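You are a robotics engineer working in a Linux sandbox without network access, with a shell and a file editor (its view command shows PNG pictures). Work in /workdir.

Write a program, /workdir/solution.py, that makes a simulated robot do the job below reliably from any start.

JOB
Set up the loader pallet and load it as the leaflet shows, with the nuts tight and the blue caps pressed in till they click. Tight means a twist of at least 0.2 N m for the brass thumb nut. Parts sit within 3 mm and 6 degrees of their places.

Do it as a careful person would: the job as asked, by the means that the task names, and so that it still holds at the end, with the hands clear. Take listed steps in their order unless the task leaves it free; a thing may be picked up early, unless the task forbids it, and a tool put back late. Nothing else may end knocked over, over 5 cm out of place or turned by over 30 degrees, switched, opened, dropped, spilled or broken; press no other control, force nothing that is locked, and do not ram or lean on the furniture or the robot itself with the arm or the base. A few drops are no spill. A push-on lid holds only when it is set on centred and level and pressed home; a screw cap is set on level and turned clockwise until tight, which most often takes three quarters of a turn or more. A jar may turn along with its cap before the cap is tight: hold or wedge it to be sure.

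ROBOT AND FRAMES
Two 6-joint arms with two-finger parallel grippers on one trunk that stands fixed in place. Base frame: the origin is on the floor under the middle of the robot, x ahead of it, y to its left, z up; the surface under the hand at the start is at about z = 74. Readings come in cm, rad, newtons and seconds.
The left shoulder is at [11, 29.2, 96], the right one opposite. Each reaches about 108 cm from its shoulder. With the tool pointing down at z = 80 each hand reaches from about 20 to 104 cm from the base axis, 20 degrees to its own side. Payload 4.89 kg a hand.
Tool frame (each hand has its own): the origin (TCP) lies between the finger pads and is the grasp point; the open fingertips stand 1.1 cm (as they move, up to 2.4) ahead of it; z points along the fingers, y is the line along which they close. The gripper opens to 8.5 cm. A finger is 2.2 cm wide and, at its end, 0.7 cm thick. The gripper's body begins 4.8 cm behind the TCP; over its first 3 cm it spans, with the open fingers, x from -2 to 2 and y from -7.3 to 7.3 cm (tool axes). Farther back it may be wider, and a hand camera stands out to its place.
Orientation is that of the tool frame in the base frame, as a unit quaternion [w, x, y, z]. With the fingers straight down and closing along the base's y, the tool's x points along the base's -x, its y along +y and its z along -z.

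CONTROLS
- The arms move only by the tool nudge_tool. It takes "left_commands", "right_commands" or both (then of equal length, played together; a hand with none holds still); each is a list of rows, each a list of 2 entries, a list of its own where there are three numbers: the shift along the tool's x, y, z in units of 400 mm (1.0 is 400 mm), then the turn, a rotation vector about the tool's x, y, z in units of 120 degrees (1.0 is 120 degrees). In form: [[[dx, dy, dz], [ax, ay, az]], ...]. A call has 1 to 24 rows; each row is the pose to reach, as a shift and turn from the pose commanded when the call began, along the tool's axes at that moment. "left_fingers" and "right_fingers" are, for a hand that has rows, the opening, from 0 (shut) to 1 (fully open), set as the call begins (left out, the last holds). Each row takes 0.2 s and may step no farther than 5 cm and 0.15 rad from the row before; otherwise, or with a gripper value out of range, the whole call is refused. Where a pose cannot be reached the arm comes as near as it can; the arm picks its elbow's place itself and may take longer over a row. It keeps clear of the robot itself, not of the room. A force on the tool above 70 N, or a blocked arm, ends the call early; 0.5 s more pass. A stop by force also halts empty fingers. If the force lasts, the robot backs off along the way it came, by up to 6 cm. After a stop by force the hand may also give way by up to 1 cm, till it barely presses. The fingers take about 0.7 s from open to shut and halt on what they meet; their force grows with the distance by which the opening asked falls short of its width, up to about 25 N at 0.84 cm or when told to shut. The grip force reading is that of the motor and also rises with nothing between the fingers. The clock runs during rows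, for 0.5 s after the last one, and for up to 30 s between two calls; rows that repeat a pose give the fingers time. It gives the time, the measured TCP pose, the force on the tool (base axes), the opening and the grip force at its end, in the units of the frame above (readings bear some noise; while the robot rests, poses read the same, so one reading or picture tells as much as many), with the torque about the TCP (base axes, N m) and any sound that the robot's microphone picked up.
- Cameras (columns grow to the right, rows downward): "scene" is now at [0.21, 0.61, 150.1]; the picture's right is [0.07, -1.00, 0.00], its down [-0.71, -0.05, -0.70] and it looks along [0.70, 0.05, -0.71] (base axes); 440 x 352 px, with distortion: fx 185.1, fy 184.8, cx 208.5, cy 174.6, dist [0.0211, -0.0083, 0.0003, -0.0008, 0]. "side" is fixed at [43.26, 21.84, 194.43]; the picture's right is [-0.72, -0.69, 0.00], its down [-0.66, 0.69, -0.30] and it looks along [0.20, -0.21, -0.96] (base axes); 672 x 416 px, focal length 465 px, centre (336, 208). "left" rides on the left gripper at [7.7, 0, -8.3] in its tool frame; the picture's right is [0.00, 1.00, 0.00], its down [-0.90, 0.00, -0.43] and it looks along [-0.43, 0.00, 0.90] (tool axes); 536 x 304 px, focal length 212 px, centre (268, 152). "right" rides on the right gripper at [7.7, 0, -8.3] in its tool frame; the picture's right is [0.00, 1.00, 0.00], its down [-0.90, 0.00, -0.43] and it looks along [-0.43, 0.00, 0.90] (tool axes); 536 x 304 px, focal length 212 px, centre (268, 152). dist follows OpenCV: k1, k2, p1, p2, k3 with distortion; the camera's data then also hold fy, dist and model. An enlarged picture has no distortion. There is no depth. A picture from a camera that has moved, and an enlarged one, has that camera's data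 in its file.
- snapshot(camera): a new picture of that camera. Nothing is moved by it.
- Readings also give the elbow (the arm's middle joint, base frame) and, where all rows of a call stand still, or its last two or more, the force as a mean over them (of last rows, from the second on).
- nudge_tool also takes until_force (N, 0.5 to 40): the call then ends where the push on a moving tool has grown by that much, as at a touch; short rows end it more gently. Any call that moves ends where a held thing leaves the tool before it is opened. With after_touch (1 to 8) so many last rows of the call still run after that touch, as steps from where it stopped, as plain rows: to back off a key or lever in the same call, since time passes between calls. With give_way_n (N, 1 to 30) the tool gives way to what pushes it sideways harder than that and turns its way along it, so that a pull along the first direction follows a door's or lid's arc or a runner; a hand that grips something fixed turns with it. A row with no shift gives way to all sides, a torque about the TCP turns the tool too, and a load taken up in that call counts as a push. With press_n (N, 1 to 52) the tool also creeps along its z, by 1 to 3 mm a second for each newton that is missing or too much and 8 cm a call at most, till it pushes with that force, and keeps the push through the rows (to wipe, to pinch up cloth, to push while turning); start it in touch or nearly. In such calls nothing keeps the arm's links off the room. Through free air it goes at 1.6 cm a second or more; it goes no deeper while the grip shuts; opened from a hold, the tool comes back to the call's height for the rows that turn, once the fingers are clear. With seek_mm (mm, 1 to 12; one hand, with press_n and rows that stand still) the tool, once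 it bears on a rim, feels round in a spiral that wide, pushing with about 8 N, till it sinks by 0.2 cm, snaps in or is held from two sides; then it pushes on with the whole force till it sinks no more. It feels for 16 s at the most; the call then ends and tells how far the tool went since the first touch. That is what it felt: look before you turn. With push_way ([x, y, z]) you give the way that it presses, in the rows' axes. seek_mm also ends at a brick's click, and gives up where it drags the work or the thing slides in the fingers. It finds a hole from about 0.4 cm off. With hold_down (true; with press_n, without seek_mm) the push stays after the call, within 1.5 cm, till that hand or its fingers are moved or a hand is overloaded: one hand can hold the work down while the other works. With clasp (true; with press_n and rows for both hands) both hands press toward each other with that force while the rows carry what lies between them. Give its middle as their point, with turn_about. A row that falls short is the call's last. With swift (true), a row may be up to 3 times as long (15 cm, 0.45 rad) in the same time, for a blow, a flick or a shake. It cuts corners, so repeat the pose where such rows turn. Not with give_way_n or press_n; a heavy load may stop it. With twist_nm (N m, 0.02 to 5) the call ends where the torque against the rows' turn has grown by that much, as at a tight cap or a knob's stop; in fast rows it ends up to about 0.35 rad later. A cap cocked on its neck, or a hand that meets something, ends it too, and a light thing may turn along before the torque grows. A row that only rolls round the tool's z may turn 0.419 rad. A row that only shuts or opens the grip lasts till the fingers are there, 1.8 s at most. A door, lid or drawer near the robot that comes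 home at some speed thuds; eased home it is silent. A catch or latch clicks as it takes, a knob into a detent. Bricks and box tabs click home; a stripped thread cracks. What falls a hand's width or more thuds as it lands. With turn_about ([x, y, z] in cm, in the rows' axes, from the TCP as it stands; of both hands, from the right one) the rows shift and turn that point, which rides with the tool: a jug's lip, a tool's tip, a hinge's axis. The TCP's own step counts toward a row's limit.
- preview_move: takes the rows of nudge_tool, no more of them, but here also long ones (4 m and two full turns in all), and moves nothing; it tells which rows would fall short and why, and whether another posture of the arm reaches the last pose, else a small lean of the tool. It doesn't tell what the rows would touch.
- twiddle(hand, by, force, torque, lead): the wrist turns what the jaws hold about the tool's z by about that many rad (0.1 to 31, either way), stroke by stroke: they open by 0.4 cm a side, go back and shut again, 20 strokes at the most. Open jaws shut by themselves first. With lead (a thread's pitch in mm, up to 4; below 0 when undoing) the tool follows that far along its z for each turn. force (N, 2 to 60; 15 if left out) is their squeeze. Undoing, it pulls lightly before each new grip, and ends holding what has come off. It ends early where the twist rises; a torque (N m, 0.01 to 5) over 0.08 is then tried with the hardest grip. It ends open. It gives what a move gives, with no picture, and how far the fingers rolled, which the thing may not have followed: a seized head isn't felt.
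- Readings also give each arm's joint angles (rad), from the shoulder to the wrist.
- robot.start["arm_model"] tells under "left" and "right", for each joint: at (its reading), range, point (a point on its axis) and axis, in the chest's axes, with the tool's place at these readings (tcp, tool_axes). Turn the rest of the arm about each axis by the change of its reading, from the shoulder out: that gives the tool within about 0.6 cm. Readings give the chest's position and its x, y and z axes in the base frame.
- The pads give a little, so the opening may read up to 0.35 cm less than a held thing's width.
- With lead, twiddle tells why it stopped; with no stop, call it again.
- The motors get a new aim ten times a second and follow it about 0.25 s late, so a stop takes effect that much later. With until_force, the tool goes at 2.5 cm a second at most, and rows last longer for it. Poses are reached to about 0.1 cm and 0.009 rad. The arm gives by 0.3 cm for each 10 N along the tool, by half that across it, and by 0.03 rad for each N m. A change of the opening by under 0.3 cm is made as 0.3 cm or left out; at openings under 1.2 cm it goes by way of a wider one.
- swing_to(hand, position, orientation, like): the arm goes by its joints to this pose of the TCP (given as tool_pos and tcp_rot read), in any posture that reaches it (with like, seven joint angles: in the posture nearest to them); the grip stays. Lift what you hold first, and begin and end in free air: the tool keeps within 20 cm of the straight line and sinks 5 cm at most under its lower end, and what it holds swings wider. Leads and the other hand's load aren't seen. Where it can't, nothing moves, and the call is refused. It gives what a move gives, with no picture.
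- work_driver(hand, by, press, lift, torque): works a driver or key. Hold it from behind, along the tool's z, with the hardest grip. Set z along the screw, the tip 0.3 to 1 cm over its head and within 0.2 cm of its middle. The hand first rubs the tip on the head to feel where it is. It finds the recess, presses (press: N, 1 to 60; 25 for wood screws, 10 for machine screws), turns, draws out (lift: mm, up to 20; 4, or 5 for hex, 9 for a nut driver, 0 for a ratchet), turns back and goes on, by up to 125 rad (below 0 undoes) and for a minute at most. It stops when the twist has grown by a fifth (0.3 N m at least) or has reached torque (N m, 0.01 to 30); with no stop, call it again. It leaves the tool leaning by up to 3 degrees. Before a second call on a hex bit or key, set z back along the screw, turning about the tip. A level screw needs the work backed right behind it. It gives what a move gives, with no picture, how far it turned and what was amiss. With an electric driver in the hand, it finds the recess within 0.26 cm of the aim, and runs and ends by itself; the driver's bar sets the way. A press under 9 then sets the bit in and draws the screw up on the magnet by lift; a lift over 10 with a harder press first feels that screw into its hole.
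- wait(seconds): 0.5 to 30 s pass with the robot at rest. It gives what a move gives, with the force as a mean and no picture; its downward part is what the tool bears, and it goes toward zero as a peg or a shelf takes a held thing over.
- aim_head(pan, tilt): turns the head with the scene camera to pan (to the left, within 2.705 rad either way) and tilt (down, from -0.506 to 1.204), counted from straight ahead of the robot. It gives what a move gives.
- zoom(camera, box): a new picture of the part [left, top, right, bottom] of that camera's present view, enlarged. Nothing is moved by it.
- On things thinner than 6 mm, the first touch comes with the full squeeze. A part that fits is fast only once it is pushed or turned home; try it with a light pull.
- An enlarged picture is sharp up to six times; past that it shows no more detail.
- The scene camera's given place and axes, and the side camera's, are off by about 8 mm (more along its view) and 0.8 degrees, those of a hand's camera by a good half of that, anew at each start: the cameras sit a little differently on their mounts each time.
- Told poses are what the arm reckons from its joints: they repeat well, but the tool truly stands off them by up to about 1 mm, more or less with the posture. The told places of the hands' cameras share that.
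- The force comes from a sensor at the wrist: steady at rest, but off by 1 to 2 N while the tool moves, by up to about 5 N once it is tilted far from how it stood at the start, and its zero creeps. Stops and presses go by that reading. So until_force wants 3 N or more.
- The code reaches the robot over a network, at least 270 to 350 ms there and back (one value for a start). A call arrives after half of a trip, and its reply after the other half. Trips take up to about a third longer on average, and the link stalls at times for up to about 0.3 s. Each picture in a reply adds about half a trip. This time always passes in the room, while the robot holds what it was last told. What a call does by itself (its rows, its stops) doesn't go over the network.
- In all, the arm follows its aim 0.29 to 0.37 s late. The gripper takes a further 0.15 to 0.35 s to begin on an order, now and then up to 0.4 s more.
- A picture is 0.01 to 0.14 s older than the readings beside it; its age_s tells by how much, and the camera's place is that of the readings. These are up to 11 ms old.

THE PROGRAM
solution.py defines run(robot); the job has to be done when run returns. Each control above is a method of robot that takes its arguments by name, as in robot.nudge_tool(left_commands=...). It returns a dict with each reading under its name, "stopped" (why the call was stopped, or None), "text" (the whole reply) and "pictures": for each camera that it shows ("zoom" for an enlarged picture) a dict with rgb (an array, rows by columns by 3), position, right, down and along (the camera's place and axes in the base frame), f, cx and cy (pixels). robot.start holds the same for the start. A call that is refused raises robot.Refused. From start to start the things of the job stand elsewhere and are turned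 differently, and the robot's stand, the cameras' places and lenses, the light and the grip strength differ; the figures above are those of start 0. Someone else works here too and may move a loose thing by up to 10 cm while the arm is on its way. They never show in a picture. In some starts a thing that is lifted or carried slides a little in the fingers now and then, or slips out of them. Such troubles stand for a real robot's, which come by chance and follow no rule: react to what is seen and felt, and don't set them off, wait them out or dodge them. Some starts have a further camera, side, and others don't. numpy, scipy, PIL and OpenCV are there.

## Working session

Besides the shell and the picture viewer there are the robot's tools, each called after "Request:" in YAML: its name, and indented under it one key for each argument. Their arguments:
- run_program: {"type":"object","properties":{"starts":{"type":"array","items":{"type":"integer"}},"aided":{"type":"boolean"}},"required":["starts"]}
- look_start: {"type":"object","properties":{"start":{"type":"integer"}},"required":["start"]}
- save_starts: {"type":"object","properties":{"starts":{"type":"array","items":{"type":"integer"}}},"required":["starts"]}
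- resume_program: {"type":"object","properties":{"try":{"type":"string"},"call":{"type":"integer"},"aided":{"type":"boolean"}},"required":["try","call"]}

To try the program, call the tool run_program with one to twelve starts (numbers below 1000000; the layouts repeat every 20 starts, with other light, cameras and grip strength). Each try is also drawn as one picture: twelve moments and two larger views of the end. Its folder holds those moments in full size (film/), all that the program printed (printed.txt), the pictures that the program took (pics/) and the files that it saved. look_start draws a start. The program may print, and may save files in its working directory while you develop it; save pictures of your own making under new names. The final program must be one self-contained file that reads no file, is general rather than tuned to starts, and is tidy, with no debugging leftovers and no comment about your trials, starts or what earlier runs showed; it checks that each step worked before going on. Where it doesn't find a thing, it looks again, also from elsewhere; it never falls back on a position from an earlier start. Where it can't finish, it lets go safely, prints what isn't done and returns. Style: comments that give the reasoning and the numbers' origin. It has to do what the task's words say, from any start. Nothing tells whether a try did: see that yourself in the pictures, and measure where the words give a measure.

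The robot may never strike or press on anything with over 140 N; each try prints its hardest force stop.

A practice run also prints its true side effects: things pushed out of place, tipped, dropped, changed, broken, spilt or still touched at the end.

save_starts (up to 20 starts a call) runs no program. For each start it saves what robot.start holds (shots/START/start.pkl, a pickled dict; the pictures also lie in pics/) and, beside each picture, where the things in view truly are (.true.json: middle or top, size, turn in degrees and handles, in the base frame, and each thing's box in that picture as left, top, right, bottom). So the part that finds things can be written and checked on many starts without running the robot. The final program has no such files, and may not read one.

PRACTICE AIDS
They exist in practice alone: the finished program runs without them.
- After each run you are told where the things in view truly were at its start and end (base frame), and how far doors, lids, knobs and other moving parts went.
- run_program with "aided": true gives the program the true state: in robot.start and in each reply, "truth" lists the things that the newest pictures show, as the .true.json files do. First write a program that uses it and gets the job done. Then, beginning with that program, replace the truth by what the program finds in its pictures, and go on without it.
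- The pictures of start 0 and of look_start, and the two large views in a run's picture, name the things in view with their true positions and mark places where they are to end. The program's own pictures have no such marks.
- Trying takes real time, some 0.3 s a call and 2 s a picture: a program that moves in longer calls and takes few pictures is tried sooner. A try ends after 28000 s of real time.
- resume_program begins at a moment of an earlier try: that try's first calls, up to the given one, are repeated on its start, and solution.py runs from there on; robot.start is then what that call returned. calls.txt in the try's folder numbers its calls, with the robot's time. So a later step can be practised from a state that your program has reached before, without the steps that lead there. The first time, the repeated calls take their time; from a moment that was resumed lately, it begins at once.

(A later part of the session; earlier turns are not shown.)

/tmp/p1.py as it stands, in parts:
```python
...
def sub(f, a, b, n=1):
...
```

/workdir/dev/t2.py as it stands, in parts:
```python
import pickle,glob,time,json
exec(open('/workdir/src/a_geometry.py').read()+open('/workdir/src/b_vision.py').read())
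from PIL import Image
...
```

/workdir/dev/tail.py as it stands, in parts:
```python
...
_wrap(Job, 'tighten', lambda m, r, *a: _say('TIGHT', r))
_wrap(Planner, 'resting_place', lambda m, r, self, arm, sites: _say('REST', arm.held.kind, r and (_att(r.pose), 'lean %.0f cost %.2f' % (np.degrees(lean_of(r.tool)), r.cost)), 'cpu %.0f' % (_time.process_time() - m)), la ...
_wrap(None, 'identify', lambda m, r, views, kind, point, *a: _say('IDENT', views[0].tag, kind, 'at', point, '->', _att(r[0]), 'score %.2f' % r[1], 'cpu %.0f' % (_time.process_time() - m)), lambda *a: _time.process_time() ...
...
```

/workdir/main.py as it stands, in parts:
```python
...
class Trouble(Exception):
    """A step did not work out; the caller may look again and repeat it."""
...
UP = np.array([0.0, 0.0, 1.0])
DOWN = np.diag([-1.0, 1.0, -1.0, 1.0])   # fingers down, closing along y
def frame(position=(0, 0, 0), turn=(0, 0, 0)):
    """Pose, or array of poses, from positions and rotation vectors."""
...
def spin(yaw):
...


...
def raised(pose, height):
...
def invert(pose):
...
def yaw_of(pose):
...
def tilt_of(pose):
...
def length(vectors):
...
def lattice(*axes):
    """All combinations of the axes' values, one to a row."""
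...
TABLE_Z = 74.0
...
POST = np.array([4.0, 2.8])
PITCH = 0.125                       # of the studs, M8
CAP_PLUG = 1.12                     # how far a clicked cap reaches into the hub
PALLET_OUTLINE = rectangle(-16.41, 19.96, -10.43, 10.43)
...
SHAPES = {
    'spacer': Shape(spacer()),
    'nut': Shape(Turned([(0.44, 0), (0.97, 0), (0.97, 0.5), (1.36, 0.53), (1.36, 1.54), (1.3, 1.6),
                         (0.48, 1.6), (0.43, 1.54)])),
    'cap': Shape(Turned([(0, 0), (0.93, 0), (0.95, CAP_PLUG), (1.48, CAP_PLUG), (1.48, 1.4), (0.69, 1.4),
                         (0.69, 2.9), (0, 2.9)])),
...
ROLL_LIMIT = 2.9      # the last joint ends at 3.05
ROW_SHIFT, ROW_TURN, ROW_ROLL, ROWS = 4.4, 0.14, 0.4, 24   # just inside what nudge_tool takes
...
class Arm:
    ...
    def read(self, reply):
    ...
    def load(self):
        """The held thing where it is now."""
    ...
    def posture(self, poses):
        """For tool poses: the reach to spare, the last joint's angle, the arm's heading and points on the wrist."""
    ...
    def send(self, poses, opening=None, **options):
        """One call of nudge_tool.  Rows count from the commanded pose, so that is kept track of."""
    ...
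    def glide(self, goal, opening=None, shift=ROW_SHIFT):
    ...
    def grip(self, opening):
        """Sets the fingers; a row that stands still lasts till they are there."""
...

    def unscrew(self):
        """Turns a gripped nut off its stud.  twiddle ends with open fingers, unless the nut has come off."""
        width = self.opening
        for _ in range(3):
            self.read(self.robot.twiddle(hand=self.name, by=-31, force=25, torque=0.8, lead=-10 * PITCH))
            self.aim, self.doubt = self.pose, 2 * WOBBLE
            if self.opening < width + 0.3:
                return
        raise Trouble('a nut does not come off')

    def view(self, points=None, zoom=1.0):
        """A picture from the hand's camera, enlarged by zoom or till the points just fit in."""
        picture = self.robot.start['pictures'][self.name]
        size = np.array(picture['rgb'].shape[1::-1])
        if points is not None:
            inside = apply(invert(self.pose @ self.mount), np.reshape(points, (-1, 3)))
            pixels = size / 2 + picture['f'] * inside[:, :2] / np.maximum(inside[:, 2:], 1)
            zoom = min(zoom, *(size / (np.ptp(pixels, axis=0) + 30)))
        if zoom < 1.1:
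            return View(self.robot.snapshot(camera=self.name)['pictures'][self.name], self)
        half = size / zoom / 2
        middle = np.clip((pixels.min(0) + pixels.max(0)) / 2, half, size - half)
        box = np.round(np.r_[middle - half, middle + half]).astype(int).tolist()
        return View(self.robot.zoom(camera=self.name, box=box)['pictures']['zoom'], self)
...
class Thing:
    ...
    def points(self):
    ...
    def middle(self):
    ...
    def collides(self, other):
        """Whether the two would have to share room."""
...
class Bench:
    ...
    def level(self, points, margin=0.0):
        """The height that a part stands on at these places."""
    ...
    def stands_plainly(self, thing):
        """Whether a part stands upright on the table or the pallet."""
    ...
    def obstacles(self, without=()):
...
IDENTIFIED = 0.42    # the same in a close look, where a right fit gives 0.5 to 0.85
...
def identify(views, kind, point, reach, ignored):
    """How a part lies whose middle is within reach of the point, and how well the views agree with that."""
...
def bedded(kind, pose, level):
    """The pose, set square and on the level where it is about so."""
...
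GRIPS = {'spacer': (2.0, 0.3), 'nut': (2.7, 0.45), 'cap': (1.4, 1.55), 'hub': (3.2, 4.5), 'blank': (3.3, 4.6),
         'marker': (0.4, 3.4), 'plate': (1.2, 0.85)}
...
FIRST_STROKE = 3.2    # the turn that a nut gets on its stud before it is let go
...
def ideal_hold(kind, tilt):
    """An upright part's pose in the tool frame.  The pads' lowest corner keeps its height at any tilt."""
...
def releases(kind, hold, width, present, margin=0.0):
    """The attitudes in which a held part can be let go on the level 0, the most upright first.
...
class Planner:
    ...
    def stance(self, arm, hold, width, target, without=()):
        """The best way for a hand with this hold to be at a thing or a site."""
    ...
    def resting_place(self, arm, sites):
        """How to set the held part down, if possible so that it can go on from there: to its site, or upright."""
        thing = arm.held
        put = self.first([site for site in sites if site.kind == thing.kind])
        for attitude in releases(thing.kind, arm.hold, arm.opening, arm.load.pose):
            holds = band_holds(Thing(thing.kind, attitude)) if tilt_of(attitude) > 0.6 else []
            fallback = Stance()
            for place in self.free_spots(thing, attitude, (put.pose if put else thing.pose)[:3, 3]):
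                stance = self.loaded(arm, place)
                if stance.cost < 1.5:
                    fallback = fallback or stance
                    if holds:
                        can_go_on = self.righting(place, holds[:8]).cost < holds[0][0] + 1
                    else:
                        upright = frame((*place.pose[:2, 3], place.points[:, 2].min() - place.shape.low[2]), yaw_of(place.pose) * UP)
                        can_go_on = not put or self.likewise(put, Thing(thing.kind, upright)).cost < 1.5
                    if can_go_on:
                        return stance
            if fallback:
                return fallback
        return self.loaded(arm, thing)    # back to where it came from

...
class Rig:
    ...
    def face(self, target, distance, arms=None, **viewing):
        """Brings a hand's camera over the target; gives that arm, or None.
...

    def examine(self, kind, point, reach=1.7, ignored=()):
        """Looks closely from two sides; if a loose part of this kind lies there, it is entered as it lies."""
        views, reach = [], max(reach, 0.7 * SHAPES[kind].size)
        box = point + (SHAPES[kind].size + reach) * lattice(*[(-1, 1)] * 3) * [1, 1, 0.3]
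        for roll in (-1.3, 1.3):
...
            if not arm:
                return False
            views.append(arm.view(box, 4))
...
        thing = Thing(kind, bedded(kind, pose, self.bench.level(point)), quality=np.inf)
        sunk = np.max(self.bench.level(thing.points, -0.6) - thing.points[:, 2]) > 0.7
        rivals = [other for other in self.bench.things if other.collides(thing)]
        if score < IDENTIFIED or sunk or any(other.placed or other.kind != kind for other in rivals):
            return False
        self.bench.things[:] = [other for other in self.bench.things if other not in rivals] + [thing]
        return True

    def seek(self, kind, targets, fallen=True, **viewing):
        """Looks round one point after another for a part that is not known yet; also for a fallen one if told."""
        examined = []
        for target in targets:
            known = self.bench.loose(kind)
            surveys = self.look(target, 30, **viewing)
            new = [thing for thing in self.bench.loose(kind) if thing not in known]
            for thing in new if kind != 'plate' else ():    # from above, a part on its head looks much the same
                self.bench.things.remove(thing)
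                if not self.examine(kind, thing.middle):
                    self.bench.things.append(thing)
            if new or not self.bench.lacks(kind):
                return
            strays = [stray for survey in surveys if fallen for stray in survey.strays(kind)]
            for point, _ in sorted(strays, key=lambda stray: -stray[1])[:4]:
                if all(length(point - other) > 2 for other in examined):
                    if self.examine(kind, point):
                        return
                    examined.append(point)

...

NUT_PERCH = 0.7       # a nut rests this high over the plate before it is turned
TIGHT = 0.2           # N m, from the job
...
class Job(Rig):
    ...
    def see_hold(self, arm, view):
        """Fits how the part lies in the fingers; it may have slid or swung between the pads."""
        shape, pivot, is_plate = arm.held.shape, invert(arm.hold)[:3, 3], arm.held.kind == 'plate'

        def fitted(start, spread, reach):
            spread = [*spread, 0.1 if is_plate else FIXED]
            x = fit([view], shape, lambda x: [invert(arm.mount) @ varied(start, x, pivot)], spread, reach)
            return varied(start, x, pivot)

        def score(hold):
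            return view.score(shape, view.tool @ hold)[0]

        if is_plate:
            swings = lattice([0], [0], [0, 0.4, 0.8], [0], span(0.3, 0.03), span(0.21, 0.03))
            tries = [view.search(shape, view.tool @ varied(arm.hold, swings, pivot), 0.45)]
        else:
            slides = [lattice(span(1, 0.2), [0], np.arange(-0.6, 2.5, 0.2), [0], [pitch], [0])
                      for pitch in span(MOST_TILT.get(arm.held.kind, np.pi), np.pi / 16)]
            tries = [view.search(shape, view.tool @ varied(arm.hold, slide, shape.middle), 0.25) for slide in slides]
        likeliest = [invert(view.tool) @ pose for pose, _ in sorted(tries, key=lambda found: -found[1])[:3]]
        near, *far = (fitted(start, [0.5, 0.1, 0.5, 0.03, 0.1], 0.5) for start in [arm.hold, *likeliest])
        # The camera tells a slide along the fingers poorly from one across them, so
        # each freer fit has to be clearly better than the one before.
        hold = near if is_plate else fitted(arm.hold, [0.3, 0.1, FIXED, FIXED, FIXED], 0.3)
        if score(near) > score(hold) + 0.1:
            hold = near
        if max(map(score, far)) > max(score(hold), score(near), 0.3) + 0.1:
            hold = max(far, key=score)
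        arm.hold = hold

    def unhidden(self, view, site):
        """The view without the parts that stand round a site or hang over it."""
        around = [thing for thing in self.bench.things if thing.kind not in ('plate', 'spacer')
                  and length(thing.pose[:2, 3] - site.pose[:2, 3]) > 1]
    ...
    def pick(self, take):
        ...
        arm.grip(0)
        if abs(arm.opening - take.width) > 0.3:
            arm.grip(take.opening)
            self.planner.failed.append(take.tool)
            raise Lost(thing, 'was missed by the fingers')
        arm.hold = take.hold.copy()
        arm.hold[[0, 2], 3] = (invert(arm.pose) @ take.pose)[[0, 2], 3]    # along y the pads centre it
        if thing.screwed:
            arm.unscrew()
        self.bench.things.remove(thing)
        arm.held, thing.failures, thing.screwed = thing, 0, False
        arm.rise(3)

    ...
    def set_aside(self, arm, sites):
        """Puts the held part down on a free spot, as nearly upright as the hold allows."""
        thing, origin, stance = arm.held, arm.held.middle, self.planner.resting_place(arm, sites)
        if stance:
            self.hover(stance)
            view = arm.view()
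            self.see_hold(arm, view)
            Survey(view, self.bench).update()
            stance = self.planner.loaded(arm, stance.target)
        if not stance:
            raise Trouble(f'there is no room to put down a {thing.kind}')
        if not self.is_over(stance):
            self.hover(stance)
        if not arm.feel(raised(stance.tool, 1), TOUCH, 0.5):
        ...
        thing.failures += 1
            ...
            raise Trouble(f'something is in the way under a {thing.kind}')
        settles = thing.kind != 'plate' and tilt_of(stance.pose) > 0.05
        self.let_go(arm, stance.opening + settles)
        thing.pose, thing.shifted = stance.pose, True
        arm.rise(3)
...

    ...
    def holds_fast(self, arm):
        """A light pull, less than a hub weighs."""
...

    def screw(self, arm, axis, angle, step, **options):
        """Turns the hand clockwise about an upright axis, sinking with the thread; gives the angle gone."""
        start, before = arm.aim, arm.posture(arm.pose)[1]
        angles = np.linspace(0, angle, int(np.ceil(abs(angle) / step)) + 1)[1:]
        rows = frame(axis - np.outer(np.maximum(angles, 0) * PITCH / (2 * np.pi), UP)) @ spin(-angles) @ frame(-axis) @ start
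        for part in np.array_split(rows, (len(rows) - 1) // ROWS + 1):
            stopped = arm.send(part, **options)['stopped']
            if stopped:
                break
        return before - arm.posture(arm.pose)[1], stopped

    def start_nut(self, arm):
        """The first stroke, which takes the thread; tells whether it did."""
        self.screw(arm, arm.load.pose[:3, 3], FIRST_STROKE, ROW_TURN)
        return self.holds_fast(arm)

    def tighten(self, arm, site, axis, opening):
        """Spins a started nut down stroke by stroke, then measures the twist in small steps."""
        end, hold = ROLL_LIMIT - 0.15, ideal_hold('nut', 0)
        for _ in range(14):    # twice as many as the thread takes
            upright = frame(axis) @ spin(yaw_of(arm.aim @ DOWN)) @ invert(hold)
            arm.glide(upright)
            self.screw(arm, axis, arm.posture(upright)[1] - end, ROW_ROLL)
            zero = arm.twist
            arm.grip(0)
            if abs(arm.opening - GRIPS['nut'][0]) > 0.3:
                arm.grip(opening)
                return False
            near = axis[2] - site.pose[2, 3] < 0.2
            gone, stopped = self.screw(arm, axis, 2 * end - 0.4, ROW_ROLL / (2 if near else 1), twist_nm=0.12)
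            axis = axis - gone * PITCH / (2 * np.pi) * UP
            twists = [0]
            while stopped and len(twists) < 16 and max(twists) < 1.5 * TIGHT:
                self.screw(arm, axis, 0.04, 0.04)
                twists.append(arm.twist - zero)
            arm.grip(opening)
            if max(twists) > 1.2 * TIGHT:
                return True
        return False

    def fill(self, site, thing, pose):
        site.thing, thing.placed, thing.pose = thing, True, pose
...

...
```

```bash
cd /workdir; cat > /tmp/p.py <<'EOF'
exec(open('/tmp/p1.py').read())
s=open('/workdir/src/c_motion.py').read()
a=s.index('    def unscrew('); b=s.index('    def view(self')
open('/workdir/src/c_motion.py','w').write(s[:a]+s[b:])
sub('a_geometry.py','''PITCH = 0.125                       # of the studs, M8
''','')
sub('h_job.py','''NUT_PERCH =''','''LEAD = 0.125 / (2 * np.pi)    # cm to a rad on the studs, M8
STROKE = 2 * ROLL_LIMIT - 0.7
NUT_PERCH =''')
s=open('/workdir/src/h_job.py').read()
a=s.index('    def screw('); b=s.index('    def fill(')
s=s[:a]+'''    def screw(self, arm, axis, angle, step, **options):
        """Turns the hand clockwise about an upright axis; with a nut in its fingers it follows the thread.

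        Gives the point on the axis, moved along with the nut, and whether the turn was stopped.
        """
        start, before = arm.aim, arm.posture(arm.pose)[1]
        feed = LEAD * UP * (arm.opening < GRIPS['nut'][0] + 0.3)
        angles = np.linspace(0, angle, int(abs(angle) / step + 0.999) + 1)[1:]
        rows = frame(axis - np.outer(angles, feed)) @ spin(-angles) @ frame(-axis) @ start
        stopped = False
        for first in range(0, len(rows), ROWS):
            stopped = stopped or arm.send(rows[first:first + ROWS], **options)['stopped']
        return axis - (before - arm.posture(arm.pose)[1]) * feed, stopped

    def wind_back(self, arm, axis, way):
        """Sets the open hand square over a nut, ready for a whole stroke: clockwise (1) or the other way (-1)."""
        upright = frame(axis) @ spin(yaw_of(arm.aim @ DOWN)) @ invert(ideal_hold('nut', 0))
        arm.glide(upright)
        self.screw(arm, axis, arm.posture(upright)[1] - way * (ROLL_LIMIT - 0.15), ROW_ROLL)

    def start_nut(self, arm):
        """The first stroke, which takes the thread; tells whether it did."""
        self.screw(arm, arm.load.pose[:3, 3], FIRST_STROKE, ROW_TURN)
        return self.holds_fast(arm)

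    def tighten(self, arm, site, axis, opening):
        """Spins a started nut down stroke by stroke, then measures the twist in small steps."""
        for _ in range(14):    # twice as many as the thread takes
            self.wind_back(arm, axis, 1)
            zero = arm.twist
            arm.grip(0)
            if abs(arm.opening - GRIPS['nut'][0]) > 0.3:
                arm.grip(opening)
                return False
            near = axis[2] - site.pose[2, 3] < 0.2
            axis, stopped = self.screw(arm, axis, STROKE, ROW_ROLL / (2 if near else 1), twist_nm=0.12)
            twists = [0]
            while stopped and len(twists) < 16 and max(twists) < 1.5 * TIGHT:
                self.screw(arm, axis, 0.04, 0.04)
                twists.append(arm.twist - zero)
            arm.grip(opening)
            if max(twists) > 1.2 * TIGHT:
                return True
        return False

    def unscrew(self, arm, nut, opening):
        """Spins a nut up stroke by stroke, till a light pull lifts it."""
        for _ in range(14):
            arm.grip(opening)
            self.wind_back(arm, nut.pose[:3, 3], -1)
            arm.grip(0)
            nut.pose = frame(self.screw(arm, nut.pose[:3, 3], -STROKE, ROW_ROLL)[0])
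            if not self.holds_fast(arm):
                return
        arm.grip(opening)
        raise Trouble('a nut does not come off')

'''+s[b:]
open('/workdir/src/h_job.py','w').write(s)
sub('h_job.py','''            arm.unscrew()
''','''            self.unscrew(arm, thing, GRIPS['nut'][0] + 1.0)
''')
sub('h_job.py','''        if score(near) > score(hold) + 0.1:
''','''        if score(near) > max(score(hold), 0.15) + 0.1:
''')
sub('h_job.py','''        arm.hold = hold

''','''        arm.hold = hold
        if score(hold) < 0.3:
            arm.grip(0)    # if the part has only just slipped out, the fingers now close

''')
sub('h_job.py','''        settles = thing.kind != 'plate' and tilt_of(stance.pose) > 0.05
''','''        settles = thing.kind != 'plate' and not self.bench.stands_plainly(stance.target)
''')
sub('f_planning.py','''        for attitude in releases(thing.kind, arm.hold, arm.opening, arm.load.pose):
''','''        # A part that sits too deep in the fingers can't touch the table, and has to fall the last bit.
        attitudes = (raised(pose, fall) for fall in (0, 0.6, 1.2, 1.8)
                     for pose in releases(thing.kind, arm.hold, arm.opening, arm.load.pose, -fall))
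        for attitude in attitudes:
''')
sub('f_planning.py','''        attitudes = (raised''','''        ways = (raised''')
sub('f_planning.py','''                     for pose in releases(''','''                for pose in releases(''')
sub('f_planning.py','''for attitude in attitudes:''','''for attitude in ways:''')
s=open('/workdir/src/g_rig.py').read()
a=s.index('    def examine('); b=s.index('    def seek(')
s=s[:a]+'''    def close_look(self, kind, point, reach, ignored):
        """What two views from either side make of a part within reach of the point, and how well it agrees."""
        views, reach = [], max(reach, 1.7, 0.7 * SHAPES[kind].size)
        box = point + (SHAPES[kind].size + reach) * lattice(*[(-1, 1)] * 3) * [1, 1, 0.3]
        for roll in (-1.3, 1.3):
            arm = self.face(point, 19.3 + reach, roll=roll, slant=0.4, obstacles=self.bench.obstacles())
            if not arm:
                return None, 0.0
            views.append(arm.view(box, 4))
        pose, score = identify(views, kind, point, reach, ignored)
        thing = Thing(kind, bedded(kind, pose, self.bench.level(point)), quality=np.inf)
        sunk = np.max(self.bench.level(thing.points, -0.6) - thing.points[:, 2]) > 0.7
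        return thing, 0.0 if sunk or thing.middle[2] > TABLE_Z + 16 else score

    def examine(self, kind, point, reach=0.0, ignored=()):
        """If a loose part of this kind lies near the point, it is entered as it lies; tells whether one does."""
        thing, score = self.close_look(kind, point, reach, ignored)
        if abs(score - IDENTIFIED) < 0.13 and length(thing.middle - point) > 0.5 * thing.shape.size:
            thing, score = self.close_look(kind, thing.middle, 0, ignored)    # in doubt, once more and better aimed
        if score < IDENTIFIED:
            return False
        rivals = [other for other in self.bench.things if other.collides(thing)]
        if any(other.placed or other.kind != kind for other in rivals):
            return False
        self.bench.things[:] = [other for other in self.bench.things if other not in rivals] + [thing]
        return True

'''+s[b:]
open('/workdir/src/g_rig.py','w').write(s)
EOF
python3 /tmp/p.py; sed -i "s/^_wrap(Arm, 'unscrew'.*/_wrap(Job, 'unscrew', lambda m, r, self, arm, nut, o: _say('UNSCREW', nut.pose[:3, 3]))/" dev/tail.py; sed -i "s/ r and (_att(r.pose)/ bool(r) and (_att(r.pose)/" dev/tail.py; dev/mk.sh dev/x_pocket.py; grep -n 'PITCH' main.py; awk '/DROP nut/{f=1} f' runs/019_start1/moves.txt | grep '#' | grep -v 'SITE\|PLACED\|INSERT\|HOLD\|STEP' | head -24 | cut -c1-170;  awk '/REOPEN/{f=1} f' runs/019_start9/moves.txt | grep '#' | grep -v 'SITE\|PLACED\|STEP\|STRAY' | head -40 | cut -c1-150
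```

```text
333:CAMERA_PITCH = np.arcsin(0.4303)
334:CAMERA_MOUNT = frame((7.7, 0, -8.29), (0, -CAMERA_PITCH, 0)) @ spin(np.pi / 2)
   # DROP nut [65.54  2.94 82.93] tilt 0 dir 71 at -7.1 -3.5
   # PRINT a nut has left the fingers
   # STRAY 060_look nut [ 65.2 -20.9] 0.58 [ 78.  -20.5] 0.24 [ 69.1 -18.5] 0.57 [ 64.3 -10.3] 0.16 [65.6  3. ] 0.64 [77.6 10.8] 0.41
   # STRAY 061_look nut [ 75.7 -12.4] 0.08 [73.9 -6.2] 0.42 [76.  -4.5] 0.19 [65.6  3. ] 0.68
   # IDENT 062_examine nut at [65.64  2.97 76.29] -> [66.21  2.4  76.33] tilt 73 dir 135 score 0.52 cpu 6
   # PICK nut left cost 0.00 [63.9  42.49 74.  ] tilt 0 dir 16 lean 0 width 2.7 bbbccchhhmnnnn
   # TIGHT True
   # PICK nut left cost 0.01 [67.1  22.43 74.  ] tilt 0 dir 144 lean 0 width 2.7 bbbccchhhmnnn
   # TIGHT True
   # PICK nut right cost 0.85 [81.13 10.63 74.  ] tilt 0 dir -52 lean 0 width 2.7 bbbccchhhmnn
   # TIGHT True
   # STRAY 070_look nut [42.4 -7.2] 0.20 [38.8 -2.5] 0.24 [65.7  3. ] 0.61 [77.8 10.3] 0.21
   # STRAY 071_look nut [65.7  3. ] 0.63 [76.1  4. ] 0.19 [78.2  9.7] 0.38
   # IDENT 072_examine nut at [65.68  2.99 76.29] -> [66.25  2.4  76.3 ] tilt 73 dir 135 score 0.65 cpu 5
   # REOPEN ['plate', 'nut', 'nut', 'nut', 'hub', 'hub', 'hub', 'cap', 'cap', 'cap', 'blank', 'blank', 'blank', 'marker']
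   # PICK nut right cost 0.00 [ 64.62 -17.85  77.14] tilt 0 dir -100 lean 0 width 2.7 bbbccchhhmnnnp
   # PRINT a nut does not come off
   # PICK nut right cost 0.00 [ 64.62 -17.85  77.14] tilt 0 dir -100 lean 0 width 2.7 bbbccchhhmnnnp
   # UNSCREW [ 64.61 -17.85  80.44] 2.67 ] | right_moment: [0.06, 0.0, -0.02] | right_width: 2.67 | right_grasp_force: 35.0 | right_joint angles: [0.176, 0.585, 0.0, 1.73
   # REST nut ('[50.82 -3.45 74.  ] tilt 0 dir 0', 'lean 0 cost 0.00') cpu 0
   # PRINT there is no room to put down a nut
   # REST nut <<run_path>.Stance object at 0x7fe5cbbfd750> cpu 0
   # PRINT there is no room to put down a nut
   # REST nut <<run_path>.Stance object at 0x7fe5cbbfda50> cpu 0
   # REOPEN ['plate', 'nut', 'nut', 'hub', 'hub', 'hub', 'cap', 'cap', 'cap', 'blank', 'blank', 'blank', 'marker']
   # PICK nut left cost 0.04 [63.36  4.74 77.18] tilt 0 dir -84 lean 0 width 2.7 bbbccchhhmnnp
   # UNSCREW [63.36  4.74 81.57] 2.7  | right_moment: [0.0, -0.01, 0.0] | right_width: 8.51 | right_grasp_force: 0.0 | right_joint angles: [-0.724, -0
   # REST nut ('[79.05 11.9  74.  ] tilt 0 dir 0', 'lean 0 cost 0.00') cpu 0
   # HOLD 078_set_aside nut [ 0.23  0.01  0.   -0.    0.    0.  ] [0.29 0.61]
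   # PICK plate right cost 0.01 [63.4  -9.03 76.53] tilt 0 dir -60 lean 0 width 1.2 bbbccchhhmnnp
   # REST plate ('[ 44.25 -54.1   74.  ] tilt 0 dir 0', 'lean 0 cost 0.01') cpu 0
   # HOLD 080_set_aside plate [-0.02 -0.01  0.03  0.71  1.62  0.24] [0.55 0.83]
   # PICK nut right cost 5.07 [63.63 -9.98 76.8 ] tilt 180 dir -42 lean 48 width 2.7 bbbccchhhmnnp
   # REST nut ('[85.71 14.95 75.69] tilt 105 dir 45', 'lean 27 cost 0.86') cpu 2
   # HOLD 084_set_aside nut [ 0.06 -0.04  0.    0.    0.    0.  ] [0.67 0.7 ]
   # IDENT 087_examine nut at [84.74 13.48 74.8 ] -> [84.76 13.5  73.94] tilt 0 dir -142 score 0.64 cpu 4
   # PICK plate right cost 0.00 [ 44.25 -54.1   74.  ] tilt 0 dir 0 lean 0 width 1.2 bbbccchhhmnnp
   # HOLD 090_place plate [ 0.07 -0.02 -0.03  0.14 -0.53 -0.09] [0.77 0.79]
   # INSERT plate gap -0.07 True xy [-0.08  0.06]
   # PICK nut left cost 0.00 [78.86 12.15 74.  ] tilt 0 dir -152 lean 0 width 2.7 bbbccchhhmnn
   # HOLD 093_place nut [ 0.   -0.01 -0.   -0.   -0.   -0.  ] [0.55 0.56]
   # INSERT nut gap 0.05 True xy [ 0.04 -0.03]
   # TIGHT True
   # PICK nut left cost 0.00 [84.75 13.5  74.  ] tilt 0 dir -142 lean 0 width 2.7 bbbccchhhmn
   # PRINT a nut has left the fingers
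   # IDENT 097_examine nut at [84.62 13.47 74.8 ] -> [84.6  13.47 74.  ] tilt 1 dir -22 score 0.62 cpu 4
   # PICK nut left cost 0.00 [84.61 13.47 74.  ] tilt 0 dir -22 lean 0 width 2.7 bbbccchhhmn
   # HOLD 100_place nut [ 0.02 -0.02  0.    0.   -0.   -0.  ] [0.54 0.55]
   # INSERT nut gap 0.07 True xy [-0.   -0.01]
   # TIGHT True
   # PICK hub right cost 0.00 [ 54.45 -65.22  74.  ] tilt 0 dir 112 lean 0 width 3.2 bbbccchhhm
   # DROP hub [ 61.51 -19.91  82.87] tilt 0 dir 3 at 10.9 2.5
   # PRINT a hub has left the fingers
   # IDENT 104_examine hub at [ 54.78 -17.09  77.84] -> [ 54.52 -17.27  76.53] tilt 146 dir -1 score 0.16 cpu 4
   # IDENT 108_examine hub at [84.93  8.45 76.64] -> [85.43  4.44 79.56] tilt 107 dir 92 score -0.05 cpu 4
   # IDENT 114_examine hub at [30.37 -1.75 76.64] -> [27.28 -0.93 77.86] tilt 147 dir 25 score 0.10 cpu 4
   # PICK hub right cost 0.00 [ 60.29 -47.22  74.  ] tilt 0 dir -42 lean 0 width 3.2 bbbccchhm
   # HOLD 119_place hub [-0.07 -0.06  0.14 -0.46 -0.73 -0.  ] [0.6  0.84]
   # INSERT hub gap -0.12 True xy [ 0.02 -0.04]
   # PICK hub right cost 0.00 [ 70.95 -32.15  74.  ] tilt 0 dir -115 lean 0 width 3.2 bbbccchm
   # HOLD 122_place hub [-0.01 -0.04  0.16 -0.09 -0.65  0.  ] [0.51 0.85]
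   # INSERT hub gap -0.14 True xy [ 0.01 -0.05]
   # IDENT 124_examine hub at [63.95  2.94 80.18] -> [67.88  2.4  70.21] tilt 38 dir 152 score 0.22 cpu 11
   # IDENT 126_examine hub at [53.95  2.96 80.18] -> [59.06  4.45 71.61] tilt 37 dir 177 score 0.35 cpu 11
```

Request:
run_program:
  starts: [1,2,9,11,12,16]
  aided: true

```text
start 1: the program ran to its end; ended at 2142 s after 883 calls; force stops 0; side effects: none; picture: runs/020_start1/film.png
truly, at the start (base frame, cm): plate spacer middle [62.3, 33.5, 74.8], turned 170.0 degrees; plate spacer middle [52.0, 41.7, 74.8], turned 26.0 degrees; plate spacer middle [89.6, 28.3, 74.8], turned 95.0 degrees; plate spacer middle [93.8, 24.5, 74.8], turned 110.0 degrees; pocket plate middle [48.6, 28.1, 75.9], turned 115.0 degrees; pocket plate middle [59.9, -9.1, 76.3], turned -156.0 degrees; cast blank middle [76.2, 19.2, 77.7], turned 132.0 degrees; finished hub middle [85.0, -56.1, 77.6], turned 174.0 degrees; cast blank middle [74.1, 31.2, 77.7], turned -116.0 degrees; finished hub middle [57.9, -34.3, 77.6], turned -32.0 degrees; cast blank middle [73.6, 45.7, 77.7], turned 41.0 degrees; finished hub middle [54.8, -47.2, 77.6], turned -62.0 degrees; yellow lot marker middle [72.0, -29.6, 76.9], turned 76.0 degrees; brass thumb nut middle [81.1, 10.7, 74.8], turned -158.0 degrees; brass thumb nut middle [63.9, 42.5, 74.8], turned 162.0 degrees; brass thumb nut middle [67.0, 22.5, 74.8], turned -101.0 degrees
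truly, at the end (base frame, cm): plate spacer middle [73.4, 9.8, 75.9], turned 170.0 degrees; plate spacer middle [73.4, -17.8, 75.9], turned -4.0 degrees; plate spacer middle [64.6, 9.8, 75.9], turned 80.0 degrees; plate spacer middle [64.6, -17.8, 75.9], turned 59.0 degrees; pocket plate middle [64.6, -4.1, 77.8], turned 90.0 degrees; pocket plate middle [73.4, -4.1, 77.8], turned 90.0 degrees; cast blank middle [64.8, -12.0, 78.9], turned 102.0 degrees; finished hub middle [73.5, -12.1, 78.8], turned -153.0 degrees; cast blank middle [64.7, -4.1, 78.9], turned -144.0 degrees; finished hub middle [73.5, -4.1, 78.8], turned -3.0 degrees; cast blank middle [63.7, 4.4, 79.0], turned 82.0 degrees; finished hub middle [73.6, 4.0, 78.8], turned -25.0 degrees; yellow lot marker middle [72.0, -29.6, 76.9], turned 76.0 degrees; brass thumb nut middle [64.6, -17.8, 78.0], turned 54.0 degrees; brass thumb nut middle [73.4, 9.8, 78.0], turned 114.0 degrees; brass thumb nut middle [73.4, -17.8, 78.0], turned 102.0 degrees
180 a spacer was missed by the fingers
413 a nut has left the fingers
1764 a hub has left the fingers
2000 a blank has left the fingers
2126 giving up: no blank can be brought to its site
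2142 not done: a blank is not in place; a marker is not in place

start 2: the program ran to its end; ended at 1629 s after 664 calls; force stops 0; side effects: none; picture: runs/020_start2/film.png
truly, at the start (base frame, cm): plate spacer middle [71.0, 46.9, 74.8], turned -72.0 degrees; plate spacer middle [82.4, 14.4, 74.8], turned -22.0 degrees; plate spacer middle [87.1, 14.3, 74.8], turned 136.0 degrees; plate spacer middle [91.1, 23.7, 74.8], turned 89.0 degrees; pocket plate middle [52.8, 14.6, 76.1], turned -94.0 degrees; pocket plate middle [56.4, -27.0, 76.5], turned -85.0 degrees; cast blank middle [80.0, 21.2, 77.7], turned -95.0 degrees; finished hub middle [77.5, -30.0, 77.6], turned -54.0 degrees; cast blank middle [84.2, 48.2, 77.7], turned 42.0 degrees; finished hub middle [96.9, -41.2, 77.6], turned -148.0 degrees; cast blank middle [70.8, 22.5, 77.7], turned -7.0 degrees; finished hub middle [80.3, -43.3, 77.6], turned 7.0 degrees; yellow lot marker middle [60.2, -48.9, 76.9], turned -1.0 degrees; brass thumb nut middle [51.3, -7.3, 74.8], turned -173.0 degrees; brass thumb nut middle [63.5, 39.2, 74.8], turned 153.0 degrees; brass thumb nut middle [66.2, 33.7, 74.8], turned 61.0 degrees
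truly, at the end (base frame, cm): plate spacer middle [69.6, 9.8, 75.9], turned -102.0 degrees; plate spacer middle [78.5, -17.8, 75.9], turned -142.0 degrees; plate spacer middle [69.6, -17.8, 75.9], turned 106.0 degrees; plate spacer middle [78.5, 9.8, 75.9], turned 104.0 degrees; pocket plate middle [69.6, -3.9, 77.8], turned -90.0 degrees; pocket plate middle [78.4, -3.9, 77.8], turned -90.0 degrees; cast blank middle [80.0, 21.2, 77.7], turned -95.0 degrees; finished hub middle [78.5, -11.7, 78.8], turned -39.0 degrees; cast blank middle [84.2, 48.2, 77.7], turned 42.0 degrees; finished hub middle [78.4, -3.9, 78.8], turned -121.0 degrees; cast blank middle [70.8, 22.5, 77.7], turned -7.0 degrees; finished hub middle [69.3, 4.1, 79.5], turned 36.0 degrees; yellow lot marker middle [60.2, -48.9, 76.9], turned -1.0 degrees; brass thumb nut middle [78.4, -17.8, 78.0], turned 151.0 degrees; brass thumb nut middle [78.4, 9.8, 78.0], turned -171.0 degrees; brass thumb nut middle [69.6, 9.8, 78.0], turned 7.0 degrees
391 a nut has left the fingers
1484 a hub has left the fingers
1614 giving up: no hub can be brought to its site
1629 not done: a hub is not in place; a cap is not in place; a cap is not in place; a cap is not in place; a blank is not in place; a blank is not in place; a blank is not in place; a marker is not in place

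start 9: the program ran to its end; ended at 1926 s after 795 calls; force stops 0; side effects: none; picture: runs/020_start9/film.png
truly, at the start (base frame, cm): plate spacer middle [38.9, -6.8, 74.8], turned 0.0 degrees; plate spacer middle [59.5, 11.8, 74.8], turned 93.0 degrees; plate spacer middle [41.9, 39.3, 74.8], turned 163.0 degrees; plate spacer middle [51.8, 31.2, 74.8], turned 55.0 degrees; pocket plate middle [44.1, 12.1, 76.4], turned -83.0 degrees; pocket plate middle [46.5, -21.0, 76.5], turned 89.0 degrees; cast blank middle [68.6, 12.8, 77.7], turned 88.0 degrees; finished hub middle [71.0, -32.2, 77.6], turned 34.0 degrees; cast blank middle [55.7, 23.2, 77.7], turned 83.0 degrees; finished hub middle [60.3, -47.2, 77.6], turned 15.0 degrees; cast blank middle [66.0, 41.1, 77.7], turned 172.0 degrees; finished hub middle [54.5, -65.4, 77.6], turned 12.0 degrees; yellow lot marker middle [38.5, -40.0, 76.9], turned -6.0 degrees; brass thumb nut middle [53.5, 14.1, 74.8], turned 140.0 degrees; brass thumb nut middle [74.3, 4.4, 74.8], turned -81.0 degrees; brass thumb nut middle [78.5, 20.7, 74.8], turned 125.0 degrees
truly, at the end (base frame, cm): plate spacer middle [54.6, -22.8, 75.9], turned 0.0 degrees; plate spacer middle [63.4, -22.8, 75.9], turned 63.0 degrees; plate spacer middle [54.6, 4.8, 75.9], turned 103.0 degrees; plate spacer middle [63.4, 4.8, 75.9], turned 25.0 degrees; pocket plate middle [54.6, -9.1, 77.8], turned -90.0 degrees; pocket plate middle [63.4, -9.1, 77.8], turned 90.0 degrees; cast blank middle [54.6, -1.1, 78.9], turned 76.0 degrees; finished hub middle [63.7, -1.1, 78.8], turned 81.0 degrees; cast blank middle [54.7, -17.0, 78.9], turned 55.0 degrees; finished hub middle [63.4, -9.2, 78.8], turned 56.0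 degrees; cast blank middle [54.5, -9.0, 78.9], turned 52.0 degrees; finished hub middle [63.5, -17.1, 78.8], turned -72.0 degrees; yellow lot marker middle [59.0, -26.9, 78.1], turned 90.0 degrees; brass thumb nut middle [54.6, -22.8, 78.0], turned 97.0 degrees; brass thumb nut middle [63.4, 4.8, 78.0], turned 140.0 degrees; brass thumb nut middle [54.6, 4.8, 78.0], turned -145.0 degrees
382 a nut has left the fingers
1410 a hub has left the fingers
1734 a blank has left the fingers
1805 a blank has left the fingers
1926 done

start 11: the program ran to its end; ended at 4034 s after 1586 calls; force stops 0; side effects: none; picture: runs/020_start11/film.png
truly, at the start (base frame, cm): plate spacer middle [43.8, -1.1, 74.8], turned -97.0 degrees; plate spacer middle [75.4, 18.4, 74.8], turned -8.0 degrees; plate spacer middle [71.4, 20.0, 74.8], turned -34.0 degrees; plate spacer middle [63.9, 40.3, 74.8], turned -134.0 degrees; pocket plate middle [45.5, 24.9, 76.0], turned 108.0 degrees; pocket plate middle [52.8, -9.5, 76.3], turned -177.0 degrees; cast blank middle [78.9, 31.3, 77.7], turned 1.0 degrees; finished hub middle [67.5, -27.0, 77.6], turned -144.0 degrees; cast blank middle [69.7, 27.3, 77.7], turned -80.0 degrees; finished hub middle [45.7, -39.9, 77.6], turned -56.0 degrees; cast blank middle [73.0, 45.4, 77.7], turned 135.0 degrees; finished hub middle [63.4, -38.7, 77.6], turned -82.0 degrees; yellow lot marker middle [78.6, -43.3, 76.9], turned -128.0 degrees; brass thumb nut middle [76.5, 8.3, 74.8], turned 146.0 degrees; brass thumb nut middle [49.6, 5.2, 74.8], turned -59.0 degrees; brass thumb nut middle [57.7, 46.0, 74.8], turned -154.0 degrees
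truly, at the end (base frame, cm): plate spacer middle [59.6, -17.8, 75.9], turned 38.0 degrees; plate spacer middle [59.6, 9.8, 75.9], turned -22.0 degrees; plate spacer middle [68.4, 9.8, 75.9], turned -19.0 degrees; plate spacer middle [68.4, -17.8, 75.9], turned 93.0 degrees; pocket plate middle [59.6, -3.9, 77.8], turned -90.0 degrees; pocket plate middle [68.4, -4.1, 77.8], turned 90.0 degrees; cast blank middle [59.6, 4.1, 78.9], turned 102.0 degrees; finished hub middle [68.4, 3.9, 78.8], turned 2.0 degrees; cast blank middle [63.2, -1.9, 80.7], turned -94.0 degrees; finished hub middle [68.3, -12.1, 78.8], turned -30.0 degrees; cast blank middle [46.9, 26.6, 77.7], turned -87.0 degrees; finished hub middle [68.6, -4.2, 78.8], turned -13.0 degrees; yellow lot marker middle [78.6, -43.3, 76.9], turned -128.0 degrees; brass thumb nut middle [59.6, 9.8, 78.0], turned 9.0 degrees; brass thumb nut middle [68.4, -17.8, 78.0], turned -106.0 degrees; brass thumb nut middle [59.6, -17.8, 78.0], turned -19.0 degrees
190 a spacer has left the fingers
229 a spacer has left the fingers
475 a spacer has left the fingers
674 a plate has left the fingers
880 a nut has left the fingers
1428 a hub has left the fingers
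1566 a hub has left the fingers
1636 the right arm was stopped: stopped in row 9 (right hand): the held thing left the tool; the commanded pose is now the measured one
1639 a hub has left the fingers
2420 a cap has left the fingers
2871 a cap was missed by the fingers
2951 a plate has left the fingers
3418 a blank has left the fingers
3581 a blank has left the fingers
3611 a blank has left the fingers
3650 a blank did not go in
3657 a blank did not go in
3697 a blank did not go in
3705 a blank did not go in
3748 a blank did not go in
3756 a blank did not go in
3799 a blank did not go in
3930 a blank did not go in
3936 a blank did not go in
3980 a blank did not go in
4009 a blank did not go in
4009 giving up: too much has gone wrong
4033 not done: a blank is not in place; a blank is not in place; a marker is not in place

start 12: the program ran to its end; ended at 3179 s after 1169 calls; force stops 1, the hardest at 70 N; side effects: none; picture: runs/020_start12/film.png
truly, at the start (base frame, cm): plate spacer middle [65.3, 17.9, 74.8], turned -74.0 degrees; plate spacer middle [55.5, -5.6, 74.8], turned 172.0 degrees; plate spacer middle [84.9, 0.2, 74.8], turned -132.0 degrees; plate spacer middle [65.4, 34.8, 74.8], turned -94.0 degrees; pocket plate middle [56.0, 26.9, 76.0], turned -91.0 degrees; pocket plate middle [49.0, -29.4, 76.5], turned -74.0 degrees; cast blank middle [80.2, 12.9, 77.7], turned -46.0 degrees; finished hub middle [78.1, -51.6, 77.6], turned 72.0 degrees; cast blank middle [68.9, 10.5, 77.7], turned 166.0 degrees; finished hub middle [68.5, -38.9, 77.6], turned 172.0 degrees; cast blank middle [77.5, 46.3, 77.7], turned 111.0 degrees; finished hub middle [82.7, -62.8, 77.6], turned -9.0 degrees; yellow lot marker middle [85.6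, -32.5, 76.9], turned 100.0 degrees; brass thumb nut middle [50.7, -7.1, 74.8], turned 167.0 degrees; brass thumb nut middle [83.7, 25.0, 74.8], turned 93.0 degrees; brass thumb nut middle [73.8, 24.7, 74.8], turned -147.0 degrees
truly, at the end (base frame, cm): plate spacer middle [64.6, -22.8, 75.9], turned -89.0 degrees; plate spacer middle [73.4, -22.8, 76.0], turned 127.0 degrees; plate spacer middle [64.5, 4.8, 75.9], turned -163.0 degrees; plate spacer middle [73.4, 4.8, 76.0], turned -125.0 degrees; pocket plate middle [64.6, -8.9, 77.8], turned -90.0 degrees; pocket plate middle [73.4, -9.0, 77.9], turned -90.0 degrees; cast blank middle [80.2, 12.9, 77.7], turned -46.0 degrees; finished hub middle [78.1, -51.6, 77.6], turned 72.0 degrees; cast blank middle [68.9, 10.5, 77.7], turned 166.0 degrees; finished hub middle [68.5, -38.9, 77.6], turned 172.0 degrees; cast blank middle [77.5, 46.3, 77.7], turned 111.0 degrees; finished hub middle [82.7, -62.8, 77.6], turned -9.0 degrees; yellow lot marker middle [85.6, -32.5, 76.9], turned 100.0 degrees; brass thumb nut middle [61.4, -46.5, 74.8], turned -73.0 degrees; brass thumb nut middle [71.4, -9.9, 76.0], turned 34.0 degrees; brass thumb nut middle [73.4, 4.8, 78.1], turned -168.0 degrees
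406 a nut has left the fingers
1116 a nut has left the fingers
1279 a nut has left the fingers
1457 the left arm was stopped: stopped in row 3 (left hand): the force on the tool passed its limit at 70 N (the readings are from after the stop); the commanded pose is now the measured one
1458 a nut has left the fingers
1636 a nut has left the fingers
1802 a nut has left the fingers
1991 a nut has left the fingers
2157 a nut has left the fingers
2368 a nut has left the fingers
2434 a nut has left the fingers
2623 a nut has left the fingers
2825 a plate has left the fingers
2846 a plate has left the fingers
2894 a plate has left the fingers
2916 a plate has left the fingers
2937 a plate has left the fingers
2958 a plate has left the fingers
2978 a plate has left the fingers
3024 a plate has left the fingers
3045 a plate has left the fingers
3090 a plate has left the fingers
3113 a plate has left the fingers
3133 a plate has left the fingers
3154 a plate has left the fingers
3174 a plate has left the fingers
3174 giving up: too much has gone wrong
3178 not done: a plate is not in place; a nut is not in place; a nut is not in place; a nut is not in place; a hub is not in place; a hub is not in place; a hub is not in place; a cap is not in place; a cap is not in place; a cap is not in place; a blank is not in place; a blank is not in place; a blank is not in place; a marker is not in place

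start 16: the program ran to its end; ended at 1564 s after 644 calls; force stops 0; side effects: none; picture: runs/020_start16/film.png
truly, at the start (base frame, cm): plate spacer middle [59.2, 9.8, 74.8], turned 72.0 degrees; plate spacer middle [69.7, 30.6, 74.8], turned 162.0 degrees; plate spacer middle [46.0, -10.4, 74.8], turned 32.0 degrees; plate spacer middle [62.3, 3.9, 74.8], turned 177.0 degrees; pocket plate middle [37.8, 9.7, 76.3], turned -86.0 degrees; pocket plate middle [56.6, -19.4, 76.3], turned 174.0 degrees; cast blank middle [72.1, -2.8, 77.7], turned 91.0 degrees; finished hub middle [70.8, -39.6, 77.6], turned -102.0 degrees; cast blank middle [60.7, 40.7, 77.7], turned 40.0 degrees; finished hub middle [64.3, -50.8, 77.6], turned 7.0 degrees; cast blank middle [52.3, 9.0, 77.7], turned 177.0 degrees; finished hub middle [52.7, -71.5, 77.6], turned -8.0 degrees; yellow lot marker middle [55.0, -39.5, 76.9], turned 172.0 degrees; brass thumb nut middle [52.6, 29.5, 74.8], turned -117.0 degrees; brass thumb nut middle [49.1, 19.8, 74.8], turned 98.0 degrees; brass thumb nut middle [78.2, 12.1, 74.8], turned 170.0 degrees
truly, at the end (base frame, cm): plate spacer middle [63.5, -0.2, 75.9], turned 72.0 degrees; plate spacer middle [63.4, -27.8, 75.9], turned 3.0 degrees; plate spacer middle [54.6, -27.8, 75.9], turned 177.0 degrees; pocket plate middle [63.4, -13.9, 77.8], turned -90.0 degrees; pocket plate middle [54.6, -14.1, 77.8], turned -90.0 degrees; cast blank middle [54.5, -22.1, 78.9], turned 76.0 degrees; finished hub middle [63.4, -6.1, 78.8], turned -100.0 degrees; cast blank middle [54.6, -14.0, 78.9], turned 71.0 degrees; finished hub middle [63.4, -21.9, 78.8], turned 38.0 degrees; cast blank middle [54.6, -6.0, 78.9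], turned 163.0 degrees; finished hub middle [63.4, -13.9, 78.8], turned 52.0 degrees; yellow lot marker middle [58.9, -31.9, 78.1], turned -90.0 degrees; brass thumb nut middle [63.4, -27.8, 78.0], turned -110.0 degrees; brass thumb nut middle [54.6, -27.8, 78.0], turned -179.0 degrees; brass thumb nut middle [63.4, -0.2, 78.0], turned -151.0 degrees; brass thumb nut middle [54.6, -0.2, 78.0], turned -146.0 degrees
1087 a hub has left the fingers
1279 a cap has left the fingers
1380 a blank has left the fingers
1564 done
```

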